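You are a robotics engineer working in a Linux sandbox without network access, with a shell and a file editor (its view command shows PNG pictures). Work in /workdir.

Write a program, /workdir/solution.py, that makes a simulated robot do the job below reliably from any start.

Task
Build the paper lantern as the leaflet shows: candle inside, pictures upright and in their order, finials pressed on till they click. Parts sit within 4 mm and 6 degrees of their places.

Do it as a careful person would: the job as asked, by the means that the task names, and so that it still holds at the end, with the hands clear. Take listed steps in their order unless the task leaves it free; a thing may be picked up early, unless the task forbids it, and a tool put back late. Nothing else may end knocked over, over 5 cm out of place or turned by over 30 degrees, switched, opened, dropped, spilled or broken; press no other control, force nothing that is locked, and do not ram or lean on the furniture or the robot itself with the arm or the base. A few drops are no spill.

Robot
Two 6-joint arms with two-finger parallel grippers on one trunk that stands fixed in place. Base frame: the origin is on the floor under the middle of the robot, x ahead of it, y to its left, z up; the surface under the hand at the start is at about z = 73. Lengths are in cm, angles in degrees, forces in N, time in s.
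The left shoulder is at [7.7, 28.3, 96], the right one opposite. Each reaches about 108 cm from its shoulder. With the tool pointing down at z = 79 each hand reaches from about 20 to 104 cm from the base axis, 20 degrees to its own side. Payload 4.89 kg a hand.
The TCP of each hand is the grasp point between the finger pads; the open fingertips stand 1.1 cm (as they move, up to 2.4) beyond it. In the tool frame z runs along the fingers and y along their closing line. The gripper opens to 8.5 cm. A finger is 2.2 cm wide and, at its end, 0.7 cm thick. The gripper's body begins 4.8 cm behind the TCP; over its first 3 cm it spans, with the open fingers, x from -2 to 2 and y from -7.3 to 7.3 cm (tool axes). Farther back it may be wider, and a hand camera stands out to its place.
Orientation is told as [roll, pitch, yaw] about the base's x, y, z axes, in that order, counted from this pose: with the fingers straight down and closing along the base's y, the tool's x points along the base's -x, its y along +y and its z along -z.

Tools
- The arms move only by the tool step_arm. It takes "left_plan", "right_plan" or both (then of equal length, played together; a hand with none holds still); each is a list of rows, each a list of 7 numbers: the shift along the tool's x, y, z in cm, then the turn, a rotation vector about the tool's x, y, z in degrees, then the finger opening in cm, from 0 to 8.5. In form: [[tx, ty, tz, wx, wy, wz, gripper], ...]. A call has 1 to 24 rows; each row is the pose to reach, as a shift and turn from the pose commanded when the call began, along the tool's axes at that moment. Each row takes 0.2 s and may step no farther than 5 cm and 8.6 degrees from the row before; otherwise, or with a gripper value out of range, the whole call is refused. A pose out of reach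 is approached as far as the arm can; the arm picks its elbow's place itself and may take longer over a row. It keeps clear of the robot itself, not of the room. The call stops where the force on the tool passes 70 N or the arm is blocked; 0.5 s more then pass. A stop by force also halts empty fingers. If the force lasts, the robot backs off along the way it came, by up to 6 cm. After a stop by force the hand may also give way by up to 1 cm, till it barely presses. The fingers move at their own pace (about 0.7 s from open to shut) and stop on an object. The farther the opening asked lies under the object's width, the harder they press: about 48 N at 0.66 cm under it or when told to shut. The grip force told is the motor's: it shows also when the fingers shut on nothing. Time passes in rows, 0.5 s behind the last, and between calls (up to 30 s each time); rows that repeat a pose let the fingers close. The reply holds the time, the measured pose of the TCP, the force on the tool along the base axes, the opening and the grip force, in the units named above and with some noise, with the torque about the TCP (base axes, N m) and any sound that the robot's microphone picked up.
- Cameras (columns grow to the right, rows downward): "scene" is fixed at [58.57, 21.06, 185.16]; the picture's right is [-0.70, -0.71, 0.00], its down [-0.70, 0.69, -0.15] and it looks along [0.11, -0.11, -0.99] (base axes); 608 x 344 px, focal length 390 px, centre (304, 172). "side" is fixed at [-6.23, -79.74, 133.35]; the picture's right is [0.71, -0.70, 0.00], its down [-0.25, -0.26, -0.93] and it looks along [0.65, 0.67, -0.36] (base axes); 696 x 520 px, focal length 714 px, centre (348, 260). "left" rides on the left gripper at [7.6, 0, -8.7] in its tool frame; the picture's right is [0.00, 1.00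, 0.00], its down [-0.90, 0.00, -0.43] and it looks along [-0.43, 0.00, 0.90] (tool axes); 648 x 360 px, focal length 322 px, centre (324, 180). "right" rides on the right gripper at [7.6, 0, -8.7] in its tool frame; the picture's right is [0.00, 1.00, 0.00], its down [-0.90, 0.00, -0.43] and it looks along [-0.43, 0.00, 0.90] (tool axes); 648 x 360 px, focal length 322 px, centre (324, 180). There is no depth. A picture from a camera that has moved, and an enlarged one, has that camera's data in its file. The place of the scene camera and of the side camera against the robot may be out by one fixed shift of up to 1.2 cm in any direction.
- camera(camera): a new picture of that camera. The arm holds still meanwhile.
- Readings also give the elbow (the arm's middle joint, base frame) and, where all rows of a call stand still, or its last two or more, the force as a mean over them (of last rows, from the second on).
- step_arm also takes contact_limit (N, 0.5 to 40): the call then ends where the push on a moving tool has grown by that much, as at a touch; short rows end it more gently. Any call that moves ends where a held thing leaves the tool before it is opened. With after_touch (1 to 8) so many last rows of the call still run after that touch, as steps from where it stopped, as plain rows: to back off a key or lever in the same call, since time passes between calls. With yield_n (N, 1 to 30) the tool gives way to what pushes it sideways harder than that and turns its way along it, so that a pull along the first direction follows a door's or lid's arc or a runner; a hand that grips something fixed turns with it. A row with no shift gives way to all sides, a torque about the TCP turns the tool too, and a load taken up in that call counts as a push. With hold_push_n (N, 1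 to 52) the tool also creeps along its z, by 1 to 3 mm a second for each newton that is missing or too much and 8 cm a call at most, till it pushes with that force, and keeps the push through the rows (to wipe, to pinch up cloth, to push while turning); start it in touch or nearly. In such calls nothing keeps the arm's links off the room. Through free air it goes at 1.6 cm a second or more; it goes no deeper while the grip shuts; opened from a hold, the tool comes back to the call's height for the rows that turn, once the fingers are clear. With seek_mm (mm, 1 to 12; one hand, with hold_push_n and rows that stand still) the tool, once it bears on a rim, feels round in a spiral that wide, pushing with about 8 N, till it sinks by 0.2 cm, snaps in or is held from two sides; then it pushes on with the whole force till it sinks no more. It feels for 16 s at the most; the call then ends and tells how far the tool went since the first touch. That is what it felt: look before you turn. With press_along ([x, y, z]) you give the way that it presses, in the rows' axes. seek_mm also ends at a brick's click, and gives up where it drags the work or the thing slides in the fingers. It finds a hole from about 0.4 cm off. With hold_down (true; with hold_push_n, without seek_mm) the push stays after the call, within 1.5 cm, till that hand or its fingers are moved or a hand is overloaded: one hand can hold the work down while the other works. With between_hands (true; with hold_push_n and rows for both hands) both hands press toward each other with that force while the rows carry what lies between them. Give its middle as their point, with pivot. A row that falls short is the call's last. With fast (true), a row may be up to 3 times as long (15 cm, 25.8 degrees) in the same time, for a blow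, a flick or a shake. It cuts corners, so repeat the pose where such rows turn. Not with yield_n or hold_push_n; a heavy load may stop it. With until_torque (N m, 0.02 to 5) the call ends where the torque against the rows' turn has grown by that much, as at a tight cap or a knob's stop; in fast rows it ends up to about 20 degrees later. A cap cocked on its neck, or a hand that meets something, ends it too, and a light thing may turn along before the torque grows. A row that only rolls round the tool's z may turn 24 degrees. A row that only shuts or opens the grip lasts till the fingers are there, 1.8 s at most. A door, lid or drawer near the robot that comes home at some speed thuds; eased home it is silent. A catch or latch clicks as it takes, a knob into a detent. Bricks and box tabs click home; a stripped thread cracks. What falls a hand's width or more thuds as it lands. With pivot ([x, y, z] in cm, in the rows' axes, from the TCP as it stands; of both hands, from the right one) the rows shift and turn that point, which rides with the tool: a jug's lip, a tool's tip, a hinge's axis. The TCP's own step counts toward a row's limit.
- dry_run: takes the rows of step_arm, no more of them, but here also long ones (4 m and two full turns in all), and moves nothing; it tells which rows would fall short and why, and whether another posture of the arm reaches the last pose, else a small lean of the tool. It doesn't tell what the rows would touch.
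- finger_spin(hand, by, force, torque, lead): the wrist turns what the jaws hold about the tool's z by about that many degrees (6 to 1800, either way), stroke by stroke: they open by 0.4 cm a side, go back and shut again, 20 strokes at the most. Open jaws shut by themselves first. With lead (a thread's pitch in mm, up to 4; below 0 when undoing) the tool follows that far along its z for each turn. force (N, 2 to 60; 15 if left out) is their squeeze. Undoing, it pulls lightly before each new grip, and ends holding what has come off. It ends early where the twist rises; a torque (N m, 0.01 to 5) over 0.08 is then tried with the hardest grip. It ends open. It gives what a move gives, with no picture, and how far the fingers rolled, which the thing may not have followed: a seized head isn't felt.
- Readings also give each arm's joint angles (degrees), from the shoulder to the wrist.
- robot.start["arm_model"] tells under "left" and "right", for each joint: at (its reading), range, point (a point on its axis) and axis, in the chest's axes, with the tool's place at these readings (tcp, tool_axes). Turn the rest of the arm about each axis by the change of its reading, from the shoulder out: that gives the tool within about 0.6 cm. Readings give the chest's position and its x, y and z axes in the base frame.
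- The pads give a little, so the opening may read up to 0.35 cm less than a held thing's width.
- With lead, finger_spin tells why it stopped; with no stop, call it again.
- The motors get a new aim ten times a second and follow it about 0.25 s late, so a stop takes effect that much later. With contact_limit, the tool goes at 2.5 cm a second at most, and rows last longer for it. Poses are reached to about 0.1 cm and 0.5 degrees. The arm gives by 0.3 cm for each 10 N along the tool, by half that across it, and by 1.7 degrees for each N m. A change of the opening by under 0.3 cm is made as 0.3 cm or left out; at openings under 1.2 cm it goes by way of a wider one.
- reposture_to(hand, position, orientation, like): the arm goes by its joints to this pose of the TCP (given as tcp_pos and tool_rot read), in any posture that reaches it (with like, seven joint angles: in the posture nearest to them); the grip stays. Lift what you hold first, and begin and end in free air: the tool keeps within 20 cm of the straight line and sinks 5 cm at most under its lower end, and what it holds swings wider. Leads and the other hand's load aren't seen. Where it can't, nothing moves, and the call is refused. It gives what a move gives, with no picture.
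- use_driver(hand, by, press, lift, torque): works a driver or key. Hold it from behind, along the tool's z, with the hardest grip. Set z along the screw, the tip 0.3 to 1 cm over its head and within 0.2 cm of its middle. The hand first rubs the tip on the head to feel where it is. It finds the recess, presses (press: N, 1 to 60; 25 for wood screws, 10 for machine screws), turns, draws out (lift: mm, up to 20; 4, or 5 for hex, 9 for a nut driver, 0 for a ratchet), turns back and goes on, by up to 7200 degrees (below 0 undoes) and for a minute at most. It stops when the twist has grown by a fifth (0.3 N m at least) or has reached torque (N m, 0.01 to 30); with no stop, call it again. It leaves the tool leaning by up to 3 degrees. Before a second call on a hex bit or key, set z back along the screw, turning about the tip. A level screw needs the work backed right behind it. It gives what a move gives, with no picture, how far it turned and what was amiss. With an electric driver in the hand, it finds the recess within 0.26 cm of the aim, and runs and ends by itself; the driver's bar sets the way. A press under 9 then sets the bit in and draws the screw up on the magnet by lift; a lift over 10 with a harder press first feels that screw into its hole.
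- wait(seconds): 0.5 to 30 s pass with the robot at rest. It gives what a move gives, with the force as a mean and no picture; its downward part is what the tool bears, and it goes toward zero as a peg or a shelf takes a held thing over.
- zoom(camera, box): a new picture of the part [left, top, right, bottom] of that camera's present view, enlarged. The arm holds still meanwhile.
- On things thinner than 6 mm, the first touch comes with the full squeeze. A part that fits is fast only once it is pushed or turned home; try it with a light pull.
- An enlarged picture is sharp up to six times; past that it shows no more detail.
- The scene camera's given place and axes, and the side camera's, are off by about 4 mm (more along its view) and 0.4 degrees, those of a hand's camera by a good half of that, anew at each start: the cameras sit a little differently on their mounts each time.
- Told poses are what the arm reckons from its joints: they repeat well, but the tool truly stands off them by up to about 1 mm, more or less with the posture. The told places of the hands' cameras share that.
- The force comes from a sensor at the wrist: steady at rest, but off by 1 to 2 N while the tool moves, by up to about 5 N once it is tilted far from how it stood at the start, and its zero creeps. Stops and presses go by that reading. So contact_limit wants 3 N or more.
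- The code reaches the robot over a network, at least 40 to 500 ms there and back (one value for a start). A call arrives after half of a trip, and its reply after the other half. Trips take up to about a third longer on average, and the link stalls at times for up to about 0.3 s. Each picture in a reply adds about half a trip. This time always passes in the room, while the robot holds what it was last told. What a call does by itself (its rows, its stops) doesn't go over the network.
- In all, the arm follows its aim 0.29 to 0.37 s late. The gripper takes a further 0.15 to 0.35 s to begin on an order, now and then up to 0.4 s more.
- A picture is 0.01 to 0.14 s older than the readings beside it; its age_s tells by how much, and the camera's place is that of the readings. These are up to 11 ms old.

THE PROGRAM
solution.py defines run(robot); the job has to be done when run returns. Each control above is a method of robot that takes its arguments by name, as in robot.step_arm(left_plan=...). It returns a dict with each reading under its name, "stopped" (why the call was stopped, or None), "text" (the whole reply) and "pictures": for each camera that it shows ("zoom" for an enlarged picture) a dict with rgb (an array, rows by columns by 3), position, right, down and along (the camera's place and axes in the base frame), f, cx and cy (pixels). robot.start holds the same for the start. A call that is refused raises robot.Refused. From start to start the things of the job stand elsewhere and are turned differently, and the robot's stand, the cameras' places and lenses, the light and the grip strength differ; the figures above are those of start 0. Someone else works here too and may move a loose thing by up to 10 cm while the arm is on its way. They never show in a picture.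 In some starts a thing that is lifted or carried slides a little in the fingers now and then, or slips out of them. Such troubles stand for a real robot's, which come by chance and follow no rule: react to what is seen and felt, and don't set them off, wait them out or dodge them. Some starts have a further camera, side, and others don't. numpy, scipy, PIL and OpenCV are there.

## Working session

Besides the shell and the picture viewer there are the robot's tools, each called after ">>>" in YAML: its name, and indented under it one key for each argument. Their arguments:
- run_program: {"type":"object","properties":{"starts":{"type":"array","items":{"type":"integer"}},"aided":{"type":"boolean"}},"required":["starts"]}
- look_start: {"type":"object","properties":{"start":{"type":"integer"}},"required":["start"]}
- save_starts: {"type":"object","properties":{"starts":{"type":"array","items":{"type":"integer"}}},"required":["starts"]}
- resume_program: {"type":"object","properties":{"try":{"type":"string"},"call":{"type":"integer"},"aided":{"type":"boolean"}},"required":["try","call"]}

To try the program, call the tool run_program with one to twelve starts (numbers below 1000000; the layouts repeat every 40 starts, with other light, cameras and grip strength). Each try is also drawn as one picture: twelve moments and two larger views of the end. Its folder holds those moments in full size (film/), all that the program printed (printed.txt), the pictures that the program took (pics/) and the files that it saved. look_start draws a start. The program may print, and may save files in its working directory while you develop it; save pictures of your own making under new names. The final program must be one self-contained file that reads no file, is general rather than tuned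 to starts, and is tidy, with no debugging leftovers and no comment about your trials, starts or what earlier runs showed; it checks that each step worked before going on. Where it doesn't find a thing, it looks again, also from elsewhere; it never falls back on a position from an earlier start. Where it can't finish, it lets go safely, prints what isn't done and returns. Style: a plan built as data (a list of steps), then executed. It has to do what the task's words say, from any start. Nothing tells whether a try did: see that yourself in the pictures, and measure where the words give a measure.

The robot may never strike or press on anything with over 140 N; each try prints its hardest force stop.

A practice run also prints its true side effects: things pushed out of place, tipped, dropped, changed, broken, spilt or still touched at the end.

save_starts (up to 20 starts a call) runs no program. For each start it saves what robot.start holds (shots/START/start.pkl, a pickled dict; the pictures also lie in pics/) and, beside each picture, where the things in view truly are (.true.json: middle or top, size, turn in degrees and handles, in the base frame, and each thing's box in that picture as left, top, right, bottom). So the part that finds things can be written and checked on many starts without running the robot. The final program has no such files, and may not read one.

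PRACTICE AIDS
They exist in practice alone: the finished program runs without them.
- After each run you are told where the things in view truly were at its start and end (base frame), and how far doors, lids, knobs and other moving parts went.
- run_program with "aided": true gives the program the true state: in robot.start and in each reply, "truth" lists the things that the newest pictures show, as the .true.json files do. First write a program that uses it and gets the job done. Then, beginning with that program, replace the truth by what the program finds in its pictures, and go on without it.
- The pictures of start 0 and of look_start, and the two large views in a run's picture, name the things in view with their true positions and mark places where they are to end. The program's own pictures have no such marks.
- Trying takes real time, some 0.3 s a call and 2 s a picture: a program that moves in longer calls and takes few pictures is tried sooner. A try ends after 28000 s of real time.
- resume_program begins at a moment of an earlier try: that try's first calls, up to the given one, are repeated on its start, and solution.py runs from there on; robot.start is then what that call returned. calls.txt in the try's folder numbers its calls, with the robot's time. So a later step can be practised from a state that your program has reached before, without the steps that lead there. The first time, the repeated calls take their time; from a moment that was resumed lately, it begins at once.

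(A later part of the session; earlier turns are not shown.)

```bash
sub(F,"pane_holds(PANEL_HEIGHT, 1.5)","pane_holds(PANEL_HEIGHT, (2.5, 1.5))")
sub(F,"pane_holds(STRIP_HEIGHT, 1.0)","pane_holds(STRIP_HEIGHT, (1.25, 0.9))")
sub(F,"(0, 15, 30, 42)),","(0, 15, 30, 42, 55)),")
sub(F,'''           for yaw in (0, 90, 180, 270) for height in (11.5, 14, 16.5) for lean in (45, 55, 68)],''',
'''           for yaw in (0, 90, 180, 270) for height in (11.5, 14, 16.5) for lean in (45, 55, 68)]
    + [Hold(tips_at(height * Z, yaw, lean, (0.75 - PAD_HALF * sine(90 - lean)) / sine(lean)), 1.8, 4.2, 3 + abs(height - 11) / 4)
       for yaw in (0, 90, 180, 270) for height in (11, 14) for lean in (55, 70, -55, -70)],''')

# ---- survey
cut(E,"LYING_FINIAL =","def overview",'''def resting(shape, tipped):
    """The pose in which the shape rests with its middle over the origin, after it is tipped so."""
    T = pose(-apply(tipped, shape.middle) * (X + Y)) @ tipped
    return raised(T, -min(apply(T, outline(solid))[:, 2].min() for solid in shape.solids))


UPRIGHT, ON_ITS_SIDE = np.eye(4), turn(Y, 90)
RESTS = {shape: [resting(shape, tipped) for tipped in ways] for shape, ways in (
    (HOLDER, [UPRIGHT]), (CANDLE, [UPRIGHT, ON_ITS_SIDE]), (LID, [UPRIGHT]), (FINIAL, [ON_ITS_SIDE, UPRIGHT]),
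    (POST, [ON_ITS_SIDE]), (FRAME, [UPRIGHT]), (PANEL, [turn(X, 90)]), (STRIP, [turn(X, 90)]))}
LARGE = {
    "plinth": ([Thing("plinth", PLINTH, on_table())], np.arange(-45, 45, 3)),
    "stand": ([Thing("stand", STAND, on_table())] + [Thing("post", POST, on_table(0, y, 0.5)) for y in (-9, -3, 3, 9)],
              np.arange(-16, 17, 2)),
    "rack": ([Thing("rack", RACK, on_table())]
             + [Thing(name, shape, on_table(x, y, TRAY_FLOOR, 90)) for x in (0, 4, 8, 12)
                for name, shape, y in (("panel", PANEL, 0), ("strip", STRIP, -12.8))], np.arange(-24, 25, 2)),
    "frame": ([Thing("frame", FRAME, on_table(height=1.4))], np.arange(-45, 45, 3)),
}


''')
sub(E,"things, yaws = SOUGHT[name]\n    for round_number","things, yaws = LARGE[name]\n    for round_number")
sub(E,'''        bodies = [Body(placed(things, place), place @ on_table(), FLAT_SPREAD, FLAT_SEARCH)
                  for place, merit in likely_places(pictures, things, bench.things, area, yaws, 0.35, 2) if merit > 0.12]
        for body in bodies:
            fit(pictures, [body], bench.things)
        for body in sorted(bodies, key=lambda body: -body.agreement):
''','''        bodies = [(merit, Body(placed(things, place), place @ on_table(), FLAT_SPREAD, FLAT_SEARCH))
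                  for place, merit in likely_places(pictures, things, bench.things, area, yaws, 0.35, 2) if merit > 0.12]
        for _, body in bodies:
            fit(pictures, [body], bench.things)
        for _, body in sorted(bodies, key=lambda pair: -pair[0] - pair[1].agreement):
''')
cut(E,"def confirm_small","def survey",'''def headings(shape, rest):
    """The turns about the vertical that make a difference to the look of a resting part."""
    if tilt_of(rest) > 10 and tilt_of(rest) < 170:
        return np.arange(0, 360, 30 if shape is FINIAL else 12 if shape in (CANDLE, HOLDER, LID) else 4)
    return np.arange(-45, 45, 3) if shape is FRAME else np.zeros(1)


def confirm(bench, arm, guess, yaws):
    """Checks a guess of a loose part on an enlarged picture; gives the pose found and its agreement."""
    set_down(bench, guess)
    close, frame, bodies = bench.picture(arm, guess.corners(), 2.0), pose(guess.middle()), []
    twist = 0 if len(yaws) == 1 else yaws[1] - yaws[0]
    for angle in range(0, 360, 60 if guess.shape is FINIAL else 180) if twist else (0,):
        turned = placed([guess], frame @ turn(Z, angle) @ inverse(frame))
        bodies.append(Body(turned, frame, (1, 1, 0.1, 0, 0, twist), (0.7, 0.7, 0, 0, 0, twist)))
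        fit([close], bodies[-1:], bench.things)
    best = max(bodies, key=lambda body: body.agreement)
    return rigid(best.placed()[0].T), best.agreement


def pick_out(bench, arm, pictures, wanted, area, rest_count):
    """Books those of the wanted parts that the newest pictures show in the area, and strikes them off."""
    for shape in dict.fromkeys(part.shape for part in wanted):
        for rest in RESTS[shape][:rest_count]:
            alike, yaws = [part for part in wanted if part.shape is shape], headings(shape, rest)
            model = [Thing("sought", shape, on_table(height=TRAY_FLOOR / 2) @ rest)]
            for place, merit in likely_places(pictures[-2:], model, bench.things, area, yaws, 0.2, len(alike) + 1) if alike else ():
                guess = placed(model, place)[0]
                if alike and merit > 0.12 and pictures[-1].covers(guess.corners()).all():
                    T, agreement = confirm(bench, arm, guess, yaws)
                    if agreement > 0.68:
                        alike[-1].T = T
                        bench.things.append(alike[-1])
                        wanted.remove(alike.pop())


SEARCH_VIEWS = ((0, 0, 75, 44), (12, -30, 70, 40), (-14, 30, 70, 40), (0, 0, 52, 40), (-32, 0, 70, 46), (30, 0, 70, 46))


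def find_loose(bench, wanted, centre, reach):
    """Finds loose parts within reach (along x and y) of the centre, looking from other places while some are missing."""
    wanted, pictures = list(wanted), []
    for count, (shift, heading, elevation, distance) in enumerate(SEARCH_VIEWS):
        middle = np.array([centre[0], centre[1] + shift, TABLE])
        for arm in sorted(bench.arms, key=lambda arm: -MIRROR[arm.side][1, 1] * middle[1]):
            poses = [view_pose(middle, heading, elevation - tip, distance + more, 0) for tip in (0, 12) for more in (0, 8)]
            poses = [T for T in poses if bench.room(arm, alone=True).at(T, WIDE_OPEN) > TRAVEL_MARGIN]
            if poses:
                bench.park(bench.other(arm))
                bench.travel(arm, poses[0], WIDE_OPEN)
                pictures.append(bench.picture(arm))
                more = 4 * count
                area = (max(centre[0] - reach[0] - more, bench.front - 6), min(centre[0] + reach[0] + more, bench.back + 4),
                        centre[1] - reach[1] - 2 * more, centre[1] + reach[1] + 2 * more)
                pick_out(bench, arm, pictures, wanted, area, 9 if count or len(wanted) == 1 else 1)
                break
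        if not wanted:
            return
    raise Trouble("not found: " + ", ".join(part.name for part in wanted))


def find_again(bench, part):
    """Finds a part that has been moved or dropped; till then the hands keep above where it may be."""
    x, y, _ = part.middle()
    tall = min(part.shape.corners[:, 2].max(), 9)
    bench.things.remove(part)
    bench.bounds.append(fixed("unknown place", block((x - 14, x + 14), (y - 14, y + 14), (0, TABLE + tall))))
    try:
        find_loose(bench, [part], (x, y), (13, 13))
    finally:
        bench.bounds.pop()


def find_lantern(bench, arm):
    """Finds what is built so far after it has been moved."""
    plinth, pictures = bench.built[0], []
    x, y, _ = plinth.T[:3, 3]
    for elevations in ((55, 65), (40, 48), (72, 80)):
        if bench.look_at(arm, plinth.corners(), elevations, (46, 54)):
            pictures.append(bench.picture(arm))
            around = bench.besides(bench.built)
            model = placed(lantern_body(bench, 0).things, pose((-x, -y, 0)))
            for place, _ in likely_places(pictures, model, around, (x - 12, x + 12, y - 12, y + 12), np.arange(-45, 45, 3), 0.3, 2):
                motion = place @ pose((-x, -y, 0))
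                body = Body(placed(model, place), motion @ plinth.T, FLAT_SPREAD, FLAT_SEARCH)
                fit([bench.picture(arm, np.vstack([thing.corners() for thing in body.things]), 1.5)], [body], around)
                if body.agreement > 0.6:
                    for thing in bench.built:
                        thing.T = rigid(body.motion() @ motion @ thing.T)
                    return
    raise Trouble("the plinth was not found")


''')
cut(E,"    front, back = min(",None,'''    bench.front, bench.back = min(stand.corners()[:, 0].min(), rack.corners()[:, 0].min()), stand.T[0, 3] + 5
    leaflet = block((bench.back + 1, 200), (-150, 150), (0, 101))
    bench.bounds = [fixed("table", block((bench.front - 5, 200), (-150, 150), (0, TABLE + 9)), leaflet)]
    small = [("lid", LID), ("holder", HOLDER), ("candle", CANDLE)] + 4 * [("finial", FINIAL)]
    find_loose(bench, [Thing(name, shape, None) for name, shape in small],
               ((bench.front + bench.back) / 2 - 2.5, stand.T[1, 3] - 4), ((bench.back - bench.front) / 2 + 0.5, 28))
    bench.bounds = [fixed("table", block((bench.front - 5, 200), (-150, 150), (0, TABLE)), leaflet)]
    name_panels(bench)
''')
sub(D,"        self.things, self.built = [], []\n","        self.things, self.built = [], []\n        self.front = self.back = None\n")

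# ---- plan
cut(H,"def set_plinth",None,'''def set_plinth(bench):
    """Slides the plinth by its ring to where both hands reach over the lantern."""
    plinth = bench.named("plinth")[0]
    bench.built = [plinth]
    for _ in range(4):
        places = list(itertools.islice(working_places(bench, plinth), 6))
        move = choose_move(bench, plinth, dict(enumerate(places[:1])), 3, RING_HOLDS, bench.arms[::-1]) or \\
            choose_move(bench, plinth, dict(enumerate(places)), 3, RING_HOLDS, bench.arms[::-1])
        if move is None or (apart(plinth.T, places[0])[0] < 2 and apart(plinth.T, places[0])[1] < 8):
            return
        arm = move.arm
        try:
            grip(bench, arm, plinth, move.hold)
            bring(arm, places[move.turn], step=0.7)
            let_go(arm, move.hold)
            if not look_again(bench, arm, plinth):
                raise Lost("the plinth has not followed the fingers")
            return
        except Lost as lost:
            print(f"{lost}: looking for it")
            arm.line(raised(arm.aim, 6), WIDE_OPEN, step=1.5)
            find_lantern(bench, arm)


def corner(bench, number, height):
    """The corners of the plinth, counted from the one farthest from the left arm."""
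    towards = apply(inverse(bench.built[0].T), apply(MIRROR["left"], SHOULDER))
    taken = [apply(inverse(bench.built[0].T), thing.T[:3, 3]) for thing in bench.built]
    free = [(x, y, height) for x, y in CORNERS if all(np.linalg.norm(place - (x, y, height)) > 1 for place in taken)]
    return pose(max(free, key=lambda place: np.linalg.norm(towards - place)))


def side(bench, number):
    """The sides of the plinth counted anticlockwise from above, from the side of the first panel."""
    plinth, sides = bench.built[0], [turn(Z, 90 * k) @ pose(PITCH * Y) for k in range(4)]
    panels = [thing for thing in bench.built if thing.shape is PANEL]
    if panels:
        towards = apply(inverse(plinth.T), panels[0].T[:3, 3])
        first = max(range(4), key=lambda k: sides[k][:3, 3] @ towards)
    else:
        towards = apply(inverse(plinth.T), apply(MIRROR["right"], SHOULDER))
        first = min(range(4), key=lambda k: (sides[k][:3, 3] + sides[k - 1][:3, 3]) @ towards)
    return sides[(first + number) % 4]


RIM = DECK + POST_TOP - TENON
PIN_LENGTH = PIN_TOP - POST_TOP


def groove_seat(bench, number, height):
    return Seat(bench.built[0], raised(side(bench, number), height), HALF_TURNS, RIM - height, RIM - height + PIN_LENGTH)


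def fit_holder(bench):
    install(bench, "holder", Seat(bench.built[0], pose(DECK * Z), ANY_TURN, 0.7), bench.arms)


def fit_candle(bench):
    install(bench, "candle", Seat(bench.named("holder")[0], pose(0.6 * Z), ANY_TURN, 1.6), bench.arms)


def fit_post(bench):
    install(bench, "post", Seat(bench.built[0], corner(bench, 0, DECK - TENON), QUARTER_TURNS, TENON), bench.arms)


def fit_panel(bench, name, number):
    install(bench, name + " panel", groove_seat(bench, number, DECK), bench.arms[::-1])


def fit_strip(bench, number):
    install(bench, "strip", groove_seat(bench, number, DECK + PANEL_HEIGHT), bench.arms[::-1])


def fit_frame(bench):
    install(bench, "frame", Seat(bench.built[0], pose(RIM * Z), QUARTER_TURNS, PIN_LENGTH), bench.arms[::-1])


def fit_finial(bench):
    finial, arm = install(bench, "finial", Seat(bench.built[0], corner(bench, 0, RIM + 1), ANY_TURN, PIN_LENGTH - 1), bench.arms)
    if not (arm.snapped or press_home(bench, finial)):
        print("a finial was pressed on, but was not heard to click")


def fit_lid(bench):
    install(bench, "lid", Seat(bench.built[0], pose((RIM + 1 - LID_PLUG) * Z), ANY_TURN, LID_PLUG, 1.0), bench.arms)


PLAN = [
    ("find the parts", survey, ()),
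    ("set the plinth within reach", set_plinth, ()),
    ("holder into the ring", fit_holder, ()),
    ("candle into the holder", fit_candle, ()),
    *[(f"post {k + 1}", fit_post, ()) for k in range(4)],
    *[(f"{name} panel", fit_panel, (name, -k)) for k, name in enumerate(("bamboo", "chrysanthemum", "orchid", "plum"))],
    *[(f"lattice strip {k + 1}", fit_strip, (-k,)) for k in range(4)],
    ("top frame", fit_frame, ()),
    *[(f"finial {k + 1}", fit_finial, ()) for k in range(4)],
    ("lid", fit_lid, ()),
]
''')
sub(H,"def corner(bench, number, height):\n    \"\"\"The corners of the plinth, counted from the one farthest from the left arm.\"\"\"","def free_corner(bench, height):\n    \"\"\"Of the plinth's corners that have no part at this height yet, the one farthest from the left arm.\"\"\"")
sub(H,"corner(bench, 0, DECK - TENON)","free_corner(bench, DECK - TENON)")
sub(H,"corner(bench, 0, RIM + 1)","free_corner(bench, RIM + 1)")
d='/workdir/dev/debug.py'
sub(d,'''def lower(arm, seat, angle, *a):
    r = _lower(arm, seat, angle, *a); LOG(f'   lower {arm.held.name} left {r:.2f} {a}'); return r''','''def lower(arm, seat, offset):
    r = _lower(arm, seat, offset); LOG(f'   lower {arm.held.name} left {r:.2f} {offset}'); return r
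_print = print
def print(*a, **k):
    _print(*a, **k)
    if not k: LOG('   !!', *a)''')
sub(d,"if n in ('front', 'sockets')","if n in ('front', 'back')")
sub(d,'''    _fit(pictures, bodies, others)
    if QUIET[0]: return''','''    quiet = QUIET[0]; QUIET[0] = True
    _fit(pictures, bodies, others); QUIET[0] = quiet
    if quiet: return''')
sub(d,'''    t = _time.process_time(); m = _choose(bench, part, *a)
    LOG(''','''    t = _time.process_time(); m = _choose(bench, part, *a)
    if sys._getframe(1).f_code.co_name != 'lay_elsewhere' or len(a[2]) > len(HOLDS.get(part.shape, [])): LOG(''')
sub(d,"import pickle, time as _time, traceback","import pickle, sys, time as _time, traceback")
EOF
cat > dev/plan_test.py <<'EOF'
"""kinematic dry run of the planner on saved worlds: plan_test.py [-v] state files"""
__name__='offline'
exec(open('/workdir/dev/lib.py').read())
class FakeRobot:
    class Refused(Exception): pass
    def __init__(s):
        s.T={k:PARKED[k].copy() for k in PARKED}; s.g={k:8.5 for k in PARKED}; s.calls=0; s.rows=0; s.q={}; s.start=s.reply(); s.width=0
    def reply(s):
        r={'stopped':None,'text':'heard: snap'}
        for k in s.T:
            q=joints_for(k,s.T[k])
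            if q is None: print('   !! out of range',k,show6(s.T[k])); q=s.q[k]
            s.q[k]=q
            r.update({k+'_tcp_pos':s.T[k][:3,3],k+'_tool_rot':Rotation.from_matrix((s.T[k]@FINGERS_DOWN)[:3,:3]).as_euler('xyz',degrees=True),k+'_joint angles':np.insert(q,2,0),k+'_opening':s.g[k],k+'_wrist_force':[0,0,0]})
        return r
    def step_arm(s,**kw):
        k='left' if 'left_plan' in kw else 'right'; rows=kw[k+'_plan']; s.calls+=1; s.rows+=len(rows)+2.5
        P=[np.eye(4)]+[nudge(r[:6]) for r in rows]
        for a,b in zip(P,P[1:]): assert apart(a,b)[0]<5 and apart(a,b)[1]<8.6,apart(a,b)
        s.T[k]=s.T[k]@P[-1]; s.g[k]=rows[-1][6] or s.width; return s.reply()
def fit(pictures,bodies,others):
    for b in bodies: b.agreement=1
Bench.picture=lambda *a,**k:None
_g=grip
def grip(bench,arm,part,hold):
    bench.robot.width=hold.width; _g(bench,arm,part,hold)
_j=join
def join(bench,part,seat,m):
    if V: print('   move',part.name,(round(m.cost,2),m.arm.side,show6(m.hold.T@FINGERS_DOWN),m.turn))
    COSTS.append(f'{m.arm.side[0]}{m.cost:.1f}'); _j(bench,part,seat,m)
_l=lay_elsewhere
def lay_elsewhere(*a): t=time.time(); _l(*a); COSTS.append(f'LAY({time.time()-t:.0f}s)')
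_d=Room.detour
def detour(*a): t=time.time(); r=_d(*a); COSTS.append(f'DETOUR({r and len(r)},{time.time()-t:.0f}s)'); return r
Room.detour=detour
V='-v' in sys.argv; COSTS=[]
import warnings; warnings.filterwarnings('ignore')
def load(path):
    d=pickle.load(open(path,'rb')); r=FakeRobot(); b=Bench(r)
    b.things=[unpackt(t) for t in d['things']]; b.bounds=[unpackt(t) for t in d['bounds']]; b.built=[b.things[i] for i in d['built']]
    for t in b.things: t.T=rigid(t.T)
    vars(b).update(d['rest']); b.back=b.back or b.named('stand')[0].T[0,3]+5; return b,d['step']
def go(b,first):
    COSTS.clear()
    for name,step,args in PLAN[first:]:
        t=time.time()
        try: step(b,*args)
        except Trouble as e: COSTS.append(f'TROUBLE {name}: {e}'); break
        if V: print(name,f'{time.time()-t:.1f}s',b.robot.calls,show6(b.built[-1].T))
    return b
for path in [a for a in sys.argv[1:] if a.endswith('pkl')]:
    t=time.time(); b=go(*load(path)); print(path.split('/')[-2],show6(b.built[0].T)[[0,1,5]],' '.join(COSTS),f'{b.robot.rows*0.2:.0f}s cpu {time.time()-t:.0f}s',flush=True)
EOF
python dev/plan_test.py runs/014_start*/state1.pkl
```

```text
014_start0 [72.63  5.35 -9.6 ] l0.1 l0.2 l0.1 l0.1 l0.3 l0.3 r1.0 r1.1 r0.5 r0.5 r0.8 r0.9 r0.5 r0.6 r0.3 l1.3 l1.2 l1.3 l1.3 l0.2 741s cpu 32s
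014_start17 [70.79  5.35 -8.84] l0.1 l0.2 l0.1 l0.1 l0.2 l0.2 r0.9 r0.8 r0.5 r0.5 r0.6 r0.6 r0.5 r0.6 r0.3 l1.3 l1.2 l1.2 l2.1 l0.2 740s cpu 29s
014_start23 [ 72.68  -5.78 -16.49] l0.1 l0.2 l0.1 l0.1 l0.2 l0.2 r0.5 r0.6 r0.4 r0.5 r0.5 r0.6 r0.5 r0.6 r0.3 l1.3 l1.3 l1.4 l1.3 l0.2 744s cpu 28s
014_start31 [ 81.9   9.2 -11. ] l0.2 l0.2 l0.1 l0.1 l0.2 l0.2 l1.7 DETOUR(3,0s) TROUBLE chrysanthemum panel: there is no way to bring the chrysanthemum panel to its seat 269s cpu 15s
014_start4 [76.91  8.6  -9.49] l0.1 l0.2 l0.2 l0.2 l0.3 l0.3 l2.5 DETOUR(3,0s) l2.2 r0.8 r0.7 r1.0 r1.1 r0.5 r0.6 r0.3 l1.3 l1.4 l1.4 TROUBLE finial 4: there is no way to bring the finial to its seat 680s cpu 56s
014_start6 [72.85 16.5  -3.81] l0.2 l0.2 l0.2 l0.2 l0.3 l0.3 l1.3 l1.3 r0.8 r0.7 r1.2 r1.2 r0.7 r0.7 r0.3 l1.2 l1.1 l1.2 l1.2 l0.2 751s cpu 33s
```

```bash
cd /workdir && ls -la . dev src runs | head -120 && wc -l src/* && cat dev/build.sh dev/ed.py
```

```text
.:
total 112
drwxr-xr-x  8 agent agent  4096 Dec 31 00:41 .
drwxr-xr-x 22 root  root   4096 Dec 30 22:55 ..
drwxr-xr-x  2 agent agent  4096 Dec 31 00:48 dev
drwxr-xr-x  2 agent agent  4096 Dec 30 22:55 pics
drwxr-xr-x 26 agent agent  4096 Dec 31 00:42 runs
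drwxr-xr-x 42 agent agent  4096 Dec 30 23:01 shots
-rw-r--r--  1 agent agent 80653 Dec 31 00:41 solution.py
drwxr-xr-x  2 agent agent  4096 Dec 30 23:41 src
drwxr-xr-x  3 agent agent  4096 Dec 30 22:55 start0

dev:
total 18800
drwxr-xr-x 2 agent agent    4096 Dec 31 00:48 .
drwxr-xr-x 8 agent agent    4096 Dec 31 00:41 ..
-rw-r--r-- 1 agent agent 1464614 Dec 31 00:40 a.png
-rw-r--r-- 1 agent agent 2834364 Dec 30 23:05 b.png
-rw-r--r-- 1 agent agent    1569 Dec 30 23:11 ba.py
-rw-r--r-- 1 agent agent    5316 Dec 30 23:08 base.py
-rwxr-xr-x 1 agent agent     199 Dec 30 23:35 build.sh
-rw-r--r-- 1 agent agent    2298 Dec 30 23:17 collect1.py
-rw-r--r-- 1 agent agent    5882 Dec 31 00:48 debug.py
-rw-r--r-- 1 agent agent     368 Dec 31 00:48 ed.py
-rw-r--r-- 1 agent agent     945 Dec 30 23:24 lay.py
-rw-r--r-- 1 agent agent    3971 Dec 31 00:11 lib.py
-rw-r--r-- 1 agent agent 3770296 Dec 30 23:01 m0.png
-rw-r--r-- 1 agent agent 3717973 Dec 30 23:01 m10.png
-rw-r--r-- 1 agent agent 3607167 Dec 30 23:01 m20.png
-rw-r--r-- 1 agent agent 3720037 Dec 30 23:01 m30.png
-rw-r--r-- 1 agent agent    1603 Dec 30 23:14 meas.py
-rw-r--r-- 1 agent agent     493 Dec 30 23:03 mont.py
-rw-r--r-- 1 agent agent     457 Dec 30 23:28 mount23.pkl
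-rw-r--r-- 1 agent agent    2786 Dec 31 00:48 plan_test.py
-rw-r--r-- 1 agent agent     617 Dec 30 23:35 r1.py
-rw-r--r-- 1 agent agent     980 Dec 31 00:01 r2.py
-rw-r--r-- 1 agent agent    1086 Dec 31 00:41 r3.py
-rw-r--r-- 1 agent agent     199 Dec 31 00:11 sf.py
-rw-r--r-- 1 agent agent     511 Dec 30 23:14 show.py
-rw-r--r-- 1 agent agent     735 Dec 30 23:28 t1.py
-rw-r--r-- 1 agent agent     823 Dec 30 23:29 t2.py
-rw-r--r-- 1 agent agent    1374 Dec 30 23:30 t3.py
-rw-r--r-- 1 agent agent     641 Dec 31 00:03 t4.py
-rw-r--r-- 1 agent agent     300 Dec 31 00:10 t5.py
-rw-r--r-- 1 agent agent     319 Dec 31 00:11 t6.py
-rw-r--r-- 1 agent agent    1421 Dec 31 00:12 t7.py
-rw-r--r-- 1 agent agent    1296 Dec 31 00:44 t8.py
-rw-r--r-- 1 agent agent     304 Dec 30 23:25 v.py
-rw-r--r-- 1 agent agent    1906 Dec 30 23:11 vis0.py

runs:
total 104
drwxr-xr-x 26 agent agent 4096 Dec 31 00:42 .
drwxr-xr-x  8 agent agent 4096 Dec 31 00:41 ..
drwxr-xr-x  4 agent agent 4096 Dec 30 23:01 003_start0
drwxr-xr-x  4 agent agent 4096 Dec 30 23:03 004_start0
drwxr-xr-x  4 agent agent 4096 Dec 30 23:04 005_start0
drwxr-xr-x  4 agent agent 4096 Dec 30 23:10 006_start23
drwxr-xr-x  4 agent agent 4096 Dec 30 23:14 007_start23
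drwxr-xr-x  4 agent agent 4096 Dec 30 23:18 008_start1
drwxr-xr-x  4 agent agent 4096 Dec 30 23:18 008_start13
drwxr-xr-x  4 agent agent 4096 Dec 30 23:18 008_start38
drwxr-xr-x  4 agent agent 4096 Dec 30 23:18 008_start9
drwxr-xr-x  4 agent agent 4096 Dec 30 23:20 009_start23
drwxr-xr-x  4 agent agent 4096 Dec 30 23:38 010_start13
drwxr-xr-x  4 agent agent 4096 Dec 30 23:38 010_start6
drwxr-xr-x  4 agent agent 4096 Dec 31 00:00 011_start0
drwxr-xr-x  4 agent agent 4096 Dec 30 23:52 011_start23
drwxr-xr-x  4 agent agent 4096 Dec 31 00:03 012_start0
drwxr-xr-x  4 agent agent 4096 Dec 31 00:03 012_start23
drwxr-xr-x  4 agent agent 4096 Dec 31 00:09 013_start0
drwxr-xr-x  4 agent agent 4096 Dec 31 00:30 014_start0
drwxr-xr-x  4 agent agent 4096 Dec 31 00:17 014_start17
drwxr-xr-x  4 agent agent 4096 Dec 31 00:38 014_start23
drwxr-xr-x  4 agent agent 4096 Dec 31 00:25 014_start31
drwxr-xr-x  4 agent agent 4096 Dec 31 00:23 014_start4
drwxr-xr-x  4 agent agent 4096 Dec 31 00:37 014_start6
drwxr-xr-x  4 agent agent 4096 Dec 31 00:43 015_start23

src:
total 116
drwxr-xr-x 2 agent agent  4096 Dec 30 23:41 .
drwxr-xr-x 8 agent agent  4096 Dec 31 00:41 ..
-rw-r--r-- 1 agent agent  7006 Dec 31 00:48 a_geometry.py
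-rw-r--r-- 1 agent agent 10452 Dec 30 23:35 b_shapes.py
-rw-r--r-- 1 agent agent 17345 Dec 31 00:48 c_vision.py
-rw-r--r-- 1 agent agent 15133 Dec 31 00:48 d_arms.py
-rw-r--r-- 1 agent agent 14110 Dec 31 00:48 e_survey.py
-rw-r--r-- 1 agent agent  5829 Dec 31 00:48 f_holds.py
-rw-r--r-- 1 agent agent 16582 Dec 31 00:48 g_joining.py
-rw-r--r-- 1 agent agent  5612 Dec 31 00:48 h_plan.py
  192 src/a_geometry.py
  219 src/b_shapes.py
  325 src/c_vision.py
  300 src/d_arms.py
  263 src/e_survey.py
  114 src/f_holds.py
  364 src/g_joining.py
  126 src/h_plan.py
 1903 total
#!/bin/bash
# usage: build.sh [extra files appended after the harness]
cd /workdir; cat src/[a-z]_*.py "$@" > solution.py; python -m py_compile solution.py && rm -rf __pycache__ && wc -l solution.py
def sub(f,a,b):
    s=open(f).read(); assert a in s,(f,a); open(f,'w').write(s.replace(a,b,1))
def cut(f,a,b,new):
    s=open(f).read(); i=s.index(a); j=s.index(b,i) if b else len(s); open(f,'w').write(s[:i]+new+s[j:])
A,B,C,D,E,F,G,H=['/workdir/src/'+n for n in 'a_geometry.py b_shapes.py c_vision.py d_arms.py e_survey.py f_holds.py g_joining.py h_plan.py'.split()]
```

```bash
cd /workdir && cat src/a_geometry.py src/b_shapes.py
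```

```text
"""Builds the paper lantern of the leaflet with two arms.

One hand carries each part while the other hand's camera watches it, so that the part and
its seat are measured together just before they are joined.  Lengths are cm, angles degrees.
"""
import collections
import functools
import itertools
import math
import re

import cv2
import numpy as np
from scipy.ndimage import gaussian_filter1d, maximum_filter
from scipy.spatial.transform import Rotation

X, Y, Z = np.eye(3)


# ---------------------------------------------------------------- poses

def pose(position=(0, 0, 0), axes=None):
    T = np.eye(4)
    T[:3, 3] = position
    if axes is not None:
        T[:3, :3] = axes
    return T


def turn(axis, degrees):
    return pose(axes=Rotation.from_rotvec(np.multiply(axis, degrees), degrees=True).as_matrix())


def upright(position, yaw=0.0):
    return pose(position) @ turn(Z, yaw)


def nudge(six):
    """A small motion: three shifts, then a rotation vector."""
    return pose(six[:3], Rotation.from_rotvec(six[3:], degrees=True).as_matrix())


def inverse(T):
    return pose(-T[:3, :3].T @ T[:3, 3], T[:3, :3].T)


def rigid(T):
    """The pose without the rounding errors that its axes have gathered."""
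    left, _, right = np.linalg.svd(T[:3, :3])
    return pose(T[:3, 3], left @ right)


def difference(A, B):
    """The six numbers of the motion from A to B, in A's axes."""
    D = inverse(A) @ B
    return np.r_[D[:3, 3], Rotation.from_matrix(D[:3, :3]).as_rotvec(degrees=True)]


def apart(A, B):
    six = difference(A, B)
    return np.linalg.norm(six[:3]), np.linalg.norm(six[3:])


def apply(T, points):
    return np.asarray(points, float) @ T[:3, :3].T + T[:3, 3]


def raised(T, height):
    return pose(Z * height) @ T


def yaw_of(T):
    return math.degrees(math.atan2(T[1, 0], T[0, 0]))


def tilt_of(T):
    return math.degrees(math.acos(min(1.0, max(-1.0, T[2, 2]))))


def unit(v):
    return v / (np.linalg.norm(v, axis=-1, keepdims=True) + 1e-12)


def direction(degrees):
    return np.array([math.cos(math.radians(degrees)), math.sin(math.radians(degrees)), 0.0])


FINGERS_DOWN = pose(axes=np.diag([-1.0, 1.0, -1.0]))


def hand_pose(position, yaw, lean=0.0, roll=0.0):
    """Fingers down, then leaning towards the heading yaw; a negative lean lifts the camera."""
    return upright(position, yaw) @ turn(X, roll) @ turn(Y, -lean) @ FINGERS_DOWN


# ---------------------------------------------------------------- the arms' build

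SHOULDER = np.array([6.0, 42.0, 96.0])
UPPER_ARM, FOREARM, SIDE_STEP, WRIST, HAND = 42.5, 39.2, 13.4, 10.0, 24.2
JOINT_RANGE = np.array([[-120, 120], [-60, 105], [14, 150], [10, 255], [22, 158], [-171, 171]], float)
MIRROR = {"left": np.eye(4), "right": np.diag([1.0, -1.0, 1.0, 1.0])}
CAMERA_SINE = 0.43
CAMERA_COSINE = math.sqrt(1 - CAMERA_SINE ** 2)
CAMERA = pose([7.6, 0, -8.7], np.array([[0, 1, 0], [-CAMERA_COSINE, 0, -CAMERA_SINE],
                                        [-CAMERA_SINE, 0, CAMERA_COSINE]]).T)
VIEW_SIZE, VIEW_FOCAL = np.array([648.0, 360.0]), 321.5


def cross(a, b):
    return np.array([a[1] * b[2] - a[2] * b[1], a[2] * b[0] - a[0] * b[2], a[0] * b[1] - a[1] * b[0]])


def forward(side, joints):
    """The tool's pose and the arm's links as balls (x, y, z, radius)."""
    q = np.radians(joints)
    out = np.array([math.cos(q[0]), -math.sin(q[0]), 0.0])
    across = cross(Z, out)

    def ray(angle):
        return Z * math.cos(angle) + out * math.sin(angle)

    bend = q[1] + q[2] - q[3] + math.pi / 2
    link = ray(bend)
    along = ray(bend + math.pi / 2) * math.sin(q[4]) - across * math.cos(q[4])
    elbow = SHOULDER + UPPER_ARM * ray(q[1])
    first = elbow + FOREARM * ray(q[1] + q[2])
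    second = first - SIDE_STEP * across
    third = second + WRIST * link
    x = -link * math.cos(q[5]) + cross(along, link) * math.sin(q[5])
    T = pose(third + HAND * along, np.array([x, cross(along, x), along]).T)
    balls = [(*(elbow + (first - elbow) * s), 5.0) for s in np.linspace(0, 1, 8)]
    balls += [(*(SHOULDER + (elbow - SHOULDER) * s - 13.7 * across), 7.0) for s in (0.5, 0.75, 1.0)]
    balls += [(*p, 4.8) for p in (first + 1.5 * across, (first + second) / 2, second, second - 2 * link,
                                  (second + third) / 2, third, third - 2 * along)]
    M = MIRROR[side]
    return M @ T @ M, np.array(balls) @ M


def joints_for(side, T):
    """The elbow-up joint angles that reach T with some room to spare, or None."""
    T = MIRROR[side] @ T @ MIRROR[side]
    x, along = T[:3, 0], T[:3, 2]
    third = T[:3, 3] - HAND * along - SHOULDER
    spread = math.hypot(third[0], third[1])
    if spread < SIDE_STEP + 1:
        return None
    heading = math.atan2(third[1], third[0]) + math.asin(SIDE_STEP / spread)
    out = np.array([math.cos(heading), math.sin(heading), 0.0])
    bend = math.atan2(-along[2], along @ out)
    link = Z * math.cos(bend) + out * math.sin(bend)
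    first = third - WRIST * link
    reach, rise = first @ out, first[2]
    cosine = (reach ** 2 + rise ** 2 - UPPER_ARM ** 2 - FOREARM ** 2) / (2 * UPPER_ARM * FOREARM)
    if abs(cosine) > 1:
        return None
    elbow = math.acos(cosine)
    lift = math.atan2(reach, rise) - math.atan2(FOREARM * math.sin(elbow), UPPER_ARM + FOREARM * cosine)
    q = np.degrees([-heading, lift, elbow, lift + elbow + math.pi / 2 - bend,
                    math.acos(min(1.0, max(-1.0, -along @ cross(Z, out)))),
                    math.atan2(x @ cross(along, link), -x @ link)])
    return q if np.all((q >= JOINT_RANGE[:, 0]) & (q <= JOINT_RANGE[:, 1])) else None


def fingertip(opening):
    """How far the fingertips stand beyond the TCP at this opening."""
    return 2.4 - 5.7 * (1 - math.sqrt(1 - ((opening / 2 - 0.6) / 5.7) ** 2))


@functools.lru_cache(64)
def hand_balls(opening):
    """The gripper and its camera as balls in the tool's frame."""
    half, tip = opening / 2, fingertip(opening)
    balls = [(8.3, 0, -9.8, 2.0), (5.4, 0, -11.3, 1.0), (-3.9, 0, -9.6, 1.9)]
    balls += [(0, 0, z, 3.9) for z in (-11.5, -14.5, -17.5, -20.5)]
    balls += [(2.5 * math.cos(a), 2.5 * math.sin(a), -9.2, 1.4) for a in np.arange(8) * math.pi / 4]
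    balls += [(0, y, -6.8, 2.1) for y in (-2, 0, 2)]
    for s in (-1, 1):
        balls += [(x, s * (half + 0.35), tip - 0.35, 0.35) for x in (-0.72, 0, 0.72)]
        balls += [(x, s * (half + 0.55), tip - z, 0.55) for x in (-0.55, 0.55) for z in (1.3, 2.2, 3.1)]
        knuckle, elbow = np.array([half + 1.5, tip - 4.9]), np.array([5.3 + 0.1 * half, -7.2 - 0.2 * half])
        balls += [(0, s * y, z, 1.35) for y, z in np.linspace(knuckle, elbow, 4)]
        balls += [(x, s * y, z, 0.7) for x in (-1.25, 1.25)
                  for y, z in np.linspace([half + 0.7, tip - 4.6], [1.6, -6.5], 3)]
    return np.array(balls)


def moved_balls(T, balls):
    return np.c_[apply(T, balls[:, :3]), balls[:, 3]]


def ball_gap(a, b):
    return (np.linalg.norm(a[:, None, :3] - b[None, :, :3], axis=2) - a[:, 3:] - b[:, 3]).min()


# ---------------------------------------------------------------- shapes

def block(x, y, z):
    """A solid between three pairs of bounds: middle, half sizes, corner radius."""
    low, high = np.array([x, y, z], float).T
    return [*(low + high) / 2, *(high - low) / 2, 0.0]


def drum(radius, z):
    return [0, 0, (z[0] + z[1]) / 2, radius, radius, (z[1] - z[0]) / 2, radius]


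def outline(solid, grow=0.0):
    """Points whose hull is the solid."""
    if solid[6]:
        around = [(solid[6] + grow) * direction(angle) for angle in range(0, 360, 20)]
    else:
        around = [(x * (solid[3] + grow), y * (solid[4] + grow), 0) for x in (-1, 1) for y in (-1, 1)]
    return np.vstack([np.add(around, solid[:3] + side * (solid[5] + grow) * Z) for side in (-1, 1)])


def edge_row(point, tangent, face, other_face, smooth=False, shade=0):
    """A point of an edge between two faces; shade is -1 where it is darker beyond the first."""
    return [*point, *tangent, *face, *other_face, float(smooth), shade]


def spaced(half, spacing):
    count = max(1, round(2 * half / spacing))
    return (np.arange(count) + 0.5) / count * 2 * half - half


def block_edges(solid, spacing=0.5, keep=lambda point, axis: True):
    middle, half, axes, rows = np.array(solid[:3]), solid[3:6], np.eye(3), []
    for k in range(3):
        i, j = (k + 1) % 3, (k + 2) % 3
        for a, b, s in itertools.product((-1, 1), (-1, 1), spaced(half[k], spacing)):
            point = middle + a * half[i] * axes[i] + b * half[j] * axes[j] + s * axes[k]
            if keep(point, k):
                rows.append(edge_row(point, axes[k], a * axes[i], b * axes[j]))
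    return rows


def lathe_edges(profile, spacing=0.3, facets=48, creases=()):
    """The edges of a turned body; the profile runs upward over its outside as (radius, height)."""
    profile, rows, step = np.array(profile, float), [], 360 / facets
    runs = np.diff(profile, axis=0)
    normals = unit(np.c_[runs[:, 1], -runs[:, 0]])

    def spun(pair, angle):
        return pair[0] * direction(angle) + pair[1] * Z

    for angle in np.arange(facets) * step:
        for k, (run, normal) in enumerate(zip(runs, normals)):
            if k and profile[k, 0] > 0:
                rows.append(edge_row(spun(profile[k], angle), direction(angle + 90), spun(normals[k - 1], angle),
                                     spun(normal, angle), smooth=k not in creases))
            if run[1] > 0.2:
                rows += [edge_row(spun(profile[k] + run / 2 + s * unit(run), angle), spun(unit(run), angle),
                                  spun(normal, angle - step / 2), spun(normal, angle + step / 2), smooth=True)
                         for s in spaced(np.linalg.norm(run) / 2, spacing)]
    return rows


def round_hole(x, y, z, radius, count, shade=0):
    return [edge_row(np.array([x, y, z]) + radius * direction(a), direction(a + 90), Z, -direction(a), shade=shade)
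            for a in np.arange(count) * 360 / count]


def square_hole(x, y, z, half):
    return [edge_row(np.array([x, y, z]) + half * (direction(a) + s * direction(a + 90)), direction(a + 90),
                     Z, -direction(a), shade=-1) for a in (0, 90, 180, 270) for s in (-0.6, -0.2, 0.2, 0.6)]


class Shape:
    """A body's solids, which block hands and sight, and the edges that a camera can see of it."""

    def __init__(self, solids, edges=()):
        self.solids = np.array(solids, float)
        self.edges = np.array(edges, float).reshape(-1, 14)
        low = (self.solids[:, :3] - self.solids[:, 3:6]).min(0)
        high = (self.solids[:, :3] + self.solids[:, 3:6]).max(0)
        self.middle = (low + high) / 2
        self.corners = outline(np.array(block(*zip(low, high))))

    def balls(self):
        """Balls that cover the body while it is carried."""
        rows = []
        for solid in self.solids:
            radius = max(0.8, min(solid[3:6]))
            spans = [np.linspace(-max(h - radius, 0), max(h - radius, 0), max(1, math.ceil(h / radius - 0.01)))
                     for h in solid[3:6]]
            rows += [(*(solid[:3] + p), radius) for p in itertools.product(*spans)]
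        return np.array(rows)


PITCH, DECK, TENON, POST_TOP, PIN_TOP = 5.5, 3.0, 1.8, 18.8, 21.0
PANEL_HEIGHT, STRIP_HEIGHT = 13.4, 3.4
CORNERS = [(PITCH, PITCH), (-PITCH, PITCH), (-PITCH, -PITCH), (PITCH, -PITCH)]


def plinth_shape():
    foot, body = block((-8, 8), (-8, 8), (0, 1.2)), block((-7.5, 7.5), (-7.5, 7.5), (1.2, DECK))
    edges = block_edges(foot, 1.6, lambda p, k: p[2] > 1.1) + block_edges(body, 1.0, lambda p, k: p[2] > DECK - 0.1)
    return Shape([foot, body, drum(3.0, (DECK, DECK + 0.7))],
                 edges + [row for x, y in CORNERS for row in square_hole(x, y, DECK, 0.635)])


def post_shape():
    ribs = [block(x, y, (TENON, POST_TOP)) for x in ((-0.9, -0.31), (0.31, 0.9)) for y in ((-0.9, -0.31), (0.31, 0.9))]
    tenon = block((-0.625, 0.625), (-0.625, 0.625), (0.1, TENON))
    edges = block_edges(tenon, 0.3, lambda p, k: k == 2)
    edges += [edge_row(0.52 * direction(a) + s * direction(a + 90), direction(a + 90), unit(direction(a) - Z), -Z, True)
              for a in (0, 90, 180, 270) for s in (-0.3, 0, 0.3)]
    for rib in ribs:
        edges += block_edges(rib, 0.8, lambda p, k: k == 2 and max(abs(p[:2])) > 0.8)
        edges += block_edges(rib, 0.3, lambda p, k: k < 2 and (p[2] > TENON + 1 or max(abs(p[:2])) > 0.8))
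    edges += lathe_edges([(0.39, POST_TOP), (0.39, PIN_TOP - 0.2), (0.27, PIN_TOP), (0, PIN_TOP)], 0.3, 16, creases=(2,))
    core, pin = block((-0.4, 0.4), (-0.4, 0.4), (TENON, POST_TOP)), drum(0.39, (POST_TOP, PIN_TOP))
    return Shape(ribs + [core, tenon, pin], edges)


def pane_shape(height):
    body = block((-5, 5), (-0.25, 0.25), (0, height))
    return Shape([body], block_edges(body, 0.5, lambda p, k: k != 1) + block_edges(body, 0.17, lambda p, k: k == 1))


def frame_shape():
    body = block((-7.5, 7.5), (-7.5, 7.5), (0, 1))
    return Shape([body], block_edges(body, 0.8) + round_hole(0, 0, 1, 3.5, 32)
                 + [row for x, y in CORNERS for row in round_hole(x, y, 1, 0.43, 10, shade=-1)])


def tray_shape(x, y, extras):
    """A tray with a low rim between these bounds, and what is fixed in it."""
    rims = [block(x, (v - 0.13, v + 0.13), (0, 1)) for v in y] + [block((v - 0.13, v + 0.13), y, (0, 1)) for v in x]
    edges = block_edges(block(x, y, (0, 0.9)), 2.0, lambda p, k: p[2] > 0.8)
    return Shape([block(x, y, (0, TRAY_FLOOR))] + rims + extras, edges)


TABLE, TRAY_FLOOR = 73.0, 0.4
FINIAL_RADIUS, FINIAL_LENGTH = 0.9, 2.45
LID_PLUG, LID_TOP, KNOB_TOP = 0.6, 0.9, 3.6
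PLINTH, POST, FRAME = plinth_shape(), post_shape(), frame_shape()
PANEL, STRIP = pane_shape(PANEL_HEIGHT), pane_shape(STRIP_HEIGHT)
HOLDER = Shape([drum(2.5, (0, 2.2))],
               lathe_edges([(0, 0), (2.48, 0), (2.48, 2.18), (0, 2.18)]) + round_hole(0, 0, 2.2, 2.0, 36))
CANDLE = Shape([drum(1.9, (0, 6.0)), drum(0.35, (6.0, 8.0))],
               lathe_edges([(0, 0), (1.9, 0), (1.9, 5.85), (1.75, 6.0), (0, 6.0)], creases=(2,)))
FINIAL = Shape([drum(FINIAL_RADIUS, (0, 1.8)), drum(0.55, (1.8, FINIAL_LENGTH))],
               lathe_edges([(0, 0), (FINIAL_RADIUS, 0), (FINIAL_RADIUS, 1.3), (0.95, 1.65), (0.6, 2.12),
                            (0.12, FINIAL_LENGTH), (0, FINIAL_LENGTH)], 0.15, 36, creases=(1,)))
LID = Shape([drum(3.4, (0, LID_PLUG)), drum(4.1, (LID_PLUG, LID_TOP)), drum(0.9, (2.0, KNOB_TOP))],
            lathe_edges([(0, LID_PLUG), (4.1, LID_PLUG), (4.1, LID_TOP), (0, LID_TOP)], creases=(2,))
            + lathe_edges([(0.9, 2.0), (0.9, 3.2), (0.6, KNOB_TOP), (0, KNOB_TOP)], 0.3, 24, creases=(2,)))
STAND = tray_shape((-28.6, 3.4), (-13.3, 13.3), [block((-1.7, 1.7), (-11, 11), (TRAY_FLOOR, 2.3))])
RACK = tray_shape((-2.7, 29.8), (-19.6, 7.0), [block((-1.3, 13.3), (-4.1, 4.1), (TRAY_FLOOR, 3.4)),
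                                               block((-1.3, 13.3), (-16.9, -8.7), (TRAY_FLOOR, 2.0))])


class Thing:
    def __init__(self, name, shape, T):
        self.name, self.shape, self.T = name, shape, T

    def middle(self):
        return apply(self.T, self.shape.middle)

    def corners(self):
        return apply(self.T, self.shape.corners)


def placed(things, motion):
    return [Thing(thing.name, thing.shape, motion @ thing.T) for thing in things]


class Solids:
    """The solids of some things where they stand, for tests of room and of sight."""

    def __init__(self, things):
        rows = [(inverse(t.T @ pose(s[:3])), s[3:6], s[6]) for t in things for s in t.shape.solids]
        self.into = np.array([r[0] for r in rows]).reshape(-1, 4, 4)
        self.half = np.array([r[1] for r in rows]).reshape(-1, 1, 3)
        self.radius = np.array([r[2] for r in rows]).reshape(-1, 1)

    def local(self, points):
        return points @ self.into[:, :3, :3].transpose(0, 2, 1) + self.into[:, None, :3, 3]

    def gaps(self, balls):
        """For each ball, its distance from the nearest solid."""
        over = np.abs(self.local(balls[:, :3])) - self.half
        x, y, z = over[..., 0] + self.radius, over[..., 1] + self.radius, over[..., 2]
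        flat = np.hypot(np.maximum(x, 0), np.maximum(y, 0)) + np.minimum(np.maximum(x, y), 0) - self.radius
        distance = np.hypot(np.maximum(flat, 0), np.maximum(z, 0)) + np.minimum(np.maximum(flat, z), 0)
        return distance.min(0, initial=99.0) - balls[:, 3]

    def gap(self, balls):
        return self.gaps(balls).min()

    def hide(self, points, eye, grow=0.0):
        """For each point, whether a solid stands between it and the eye."""
        start = self.local(points)
        run = self.local(eye[None]) - start
        run[np.abs(run) < 1e-9] = 1e-9
        half = self.half + grow - 0.3 * self.radius[..., None] * (X + Y) * (grow < 0)
        a, b = (-half - start) / run, (half - start) / run
        enter, leave = np.minimum(a, b).max(2), np.maximum(a, b).min(2)
        return ((enter < leave) & (leave > 0) & (enter < 1)).any(0)


def balls_hide(balls, points, eye, grow=0.15):
    balls = balls[np.linalg.norm(balls[:, :3] - eye, axis=1) > balls[:, 3] + 1.0]
    run = points - eye
    length = np.linalg.norm(run, axis=1, keepdims=True)
    centres = balls[:, :3] - eye
    along = run / length @ centres.T
    nearest = np.clip(along, 0, length)
    return ((centres ** 2).sum(1) - 2 * along * nearest + nearest ** 2 < (balls[:, 3] + grow) ** 2).any(1)
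```

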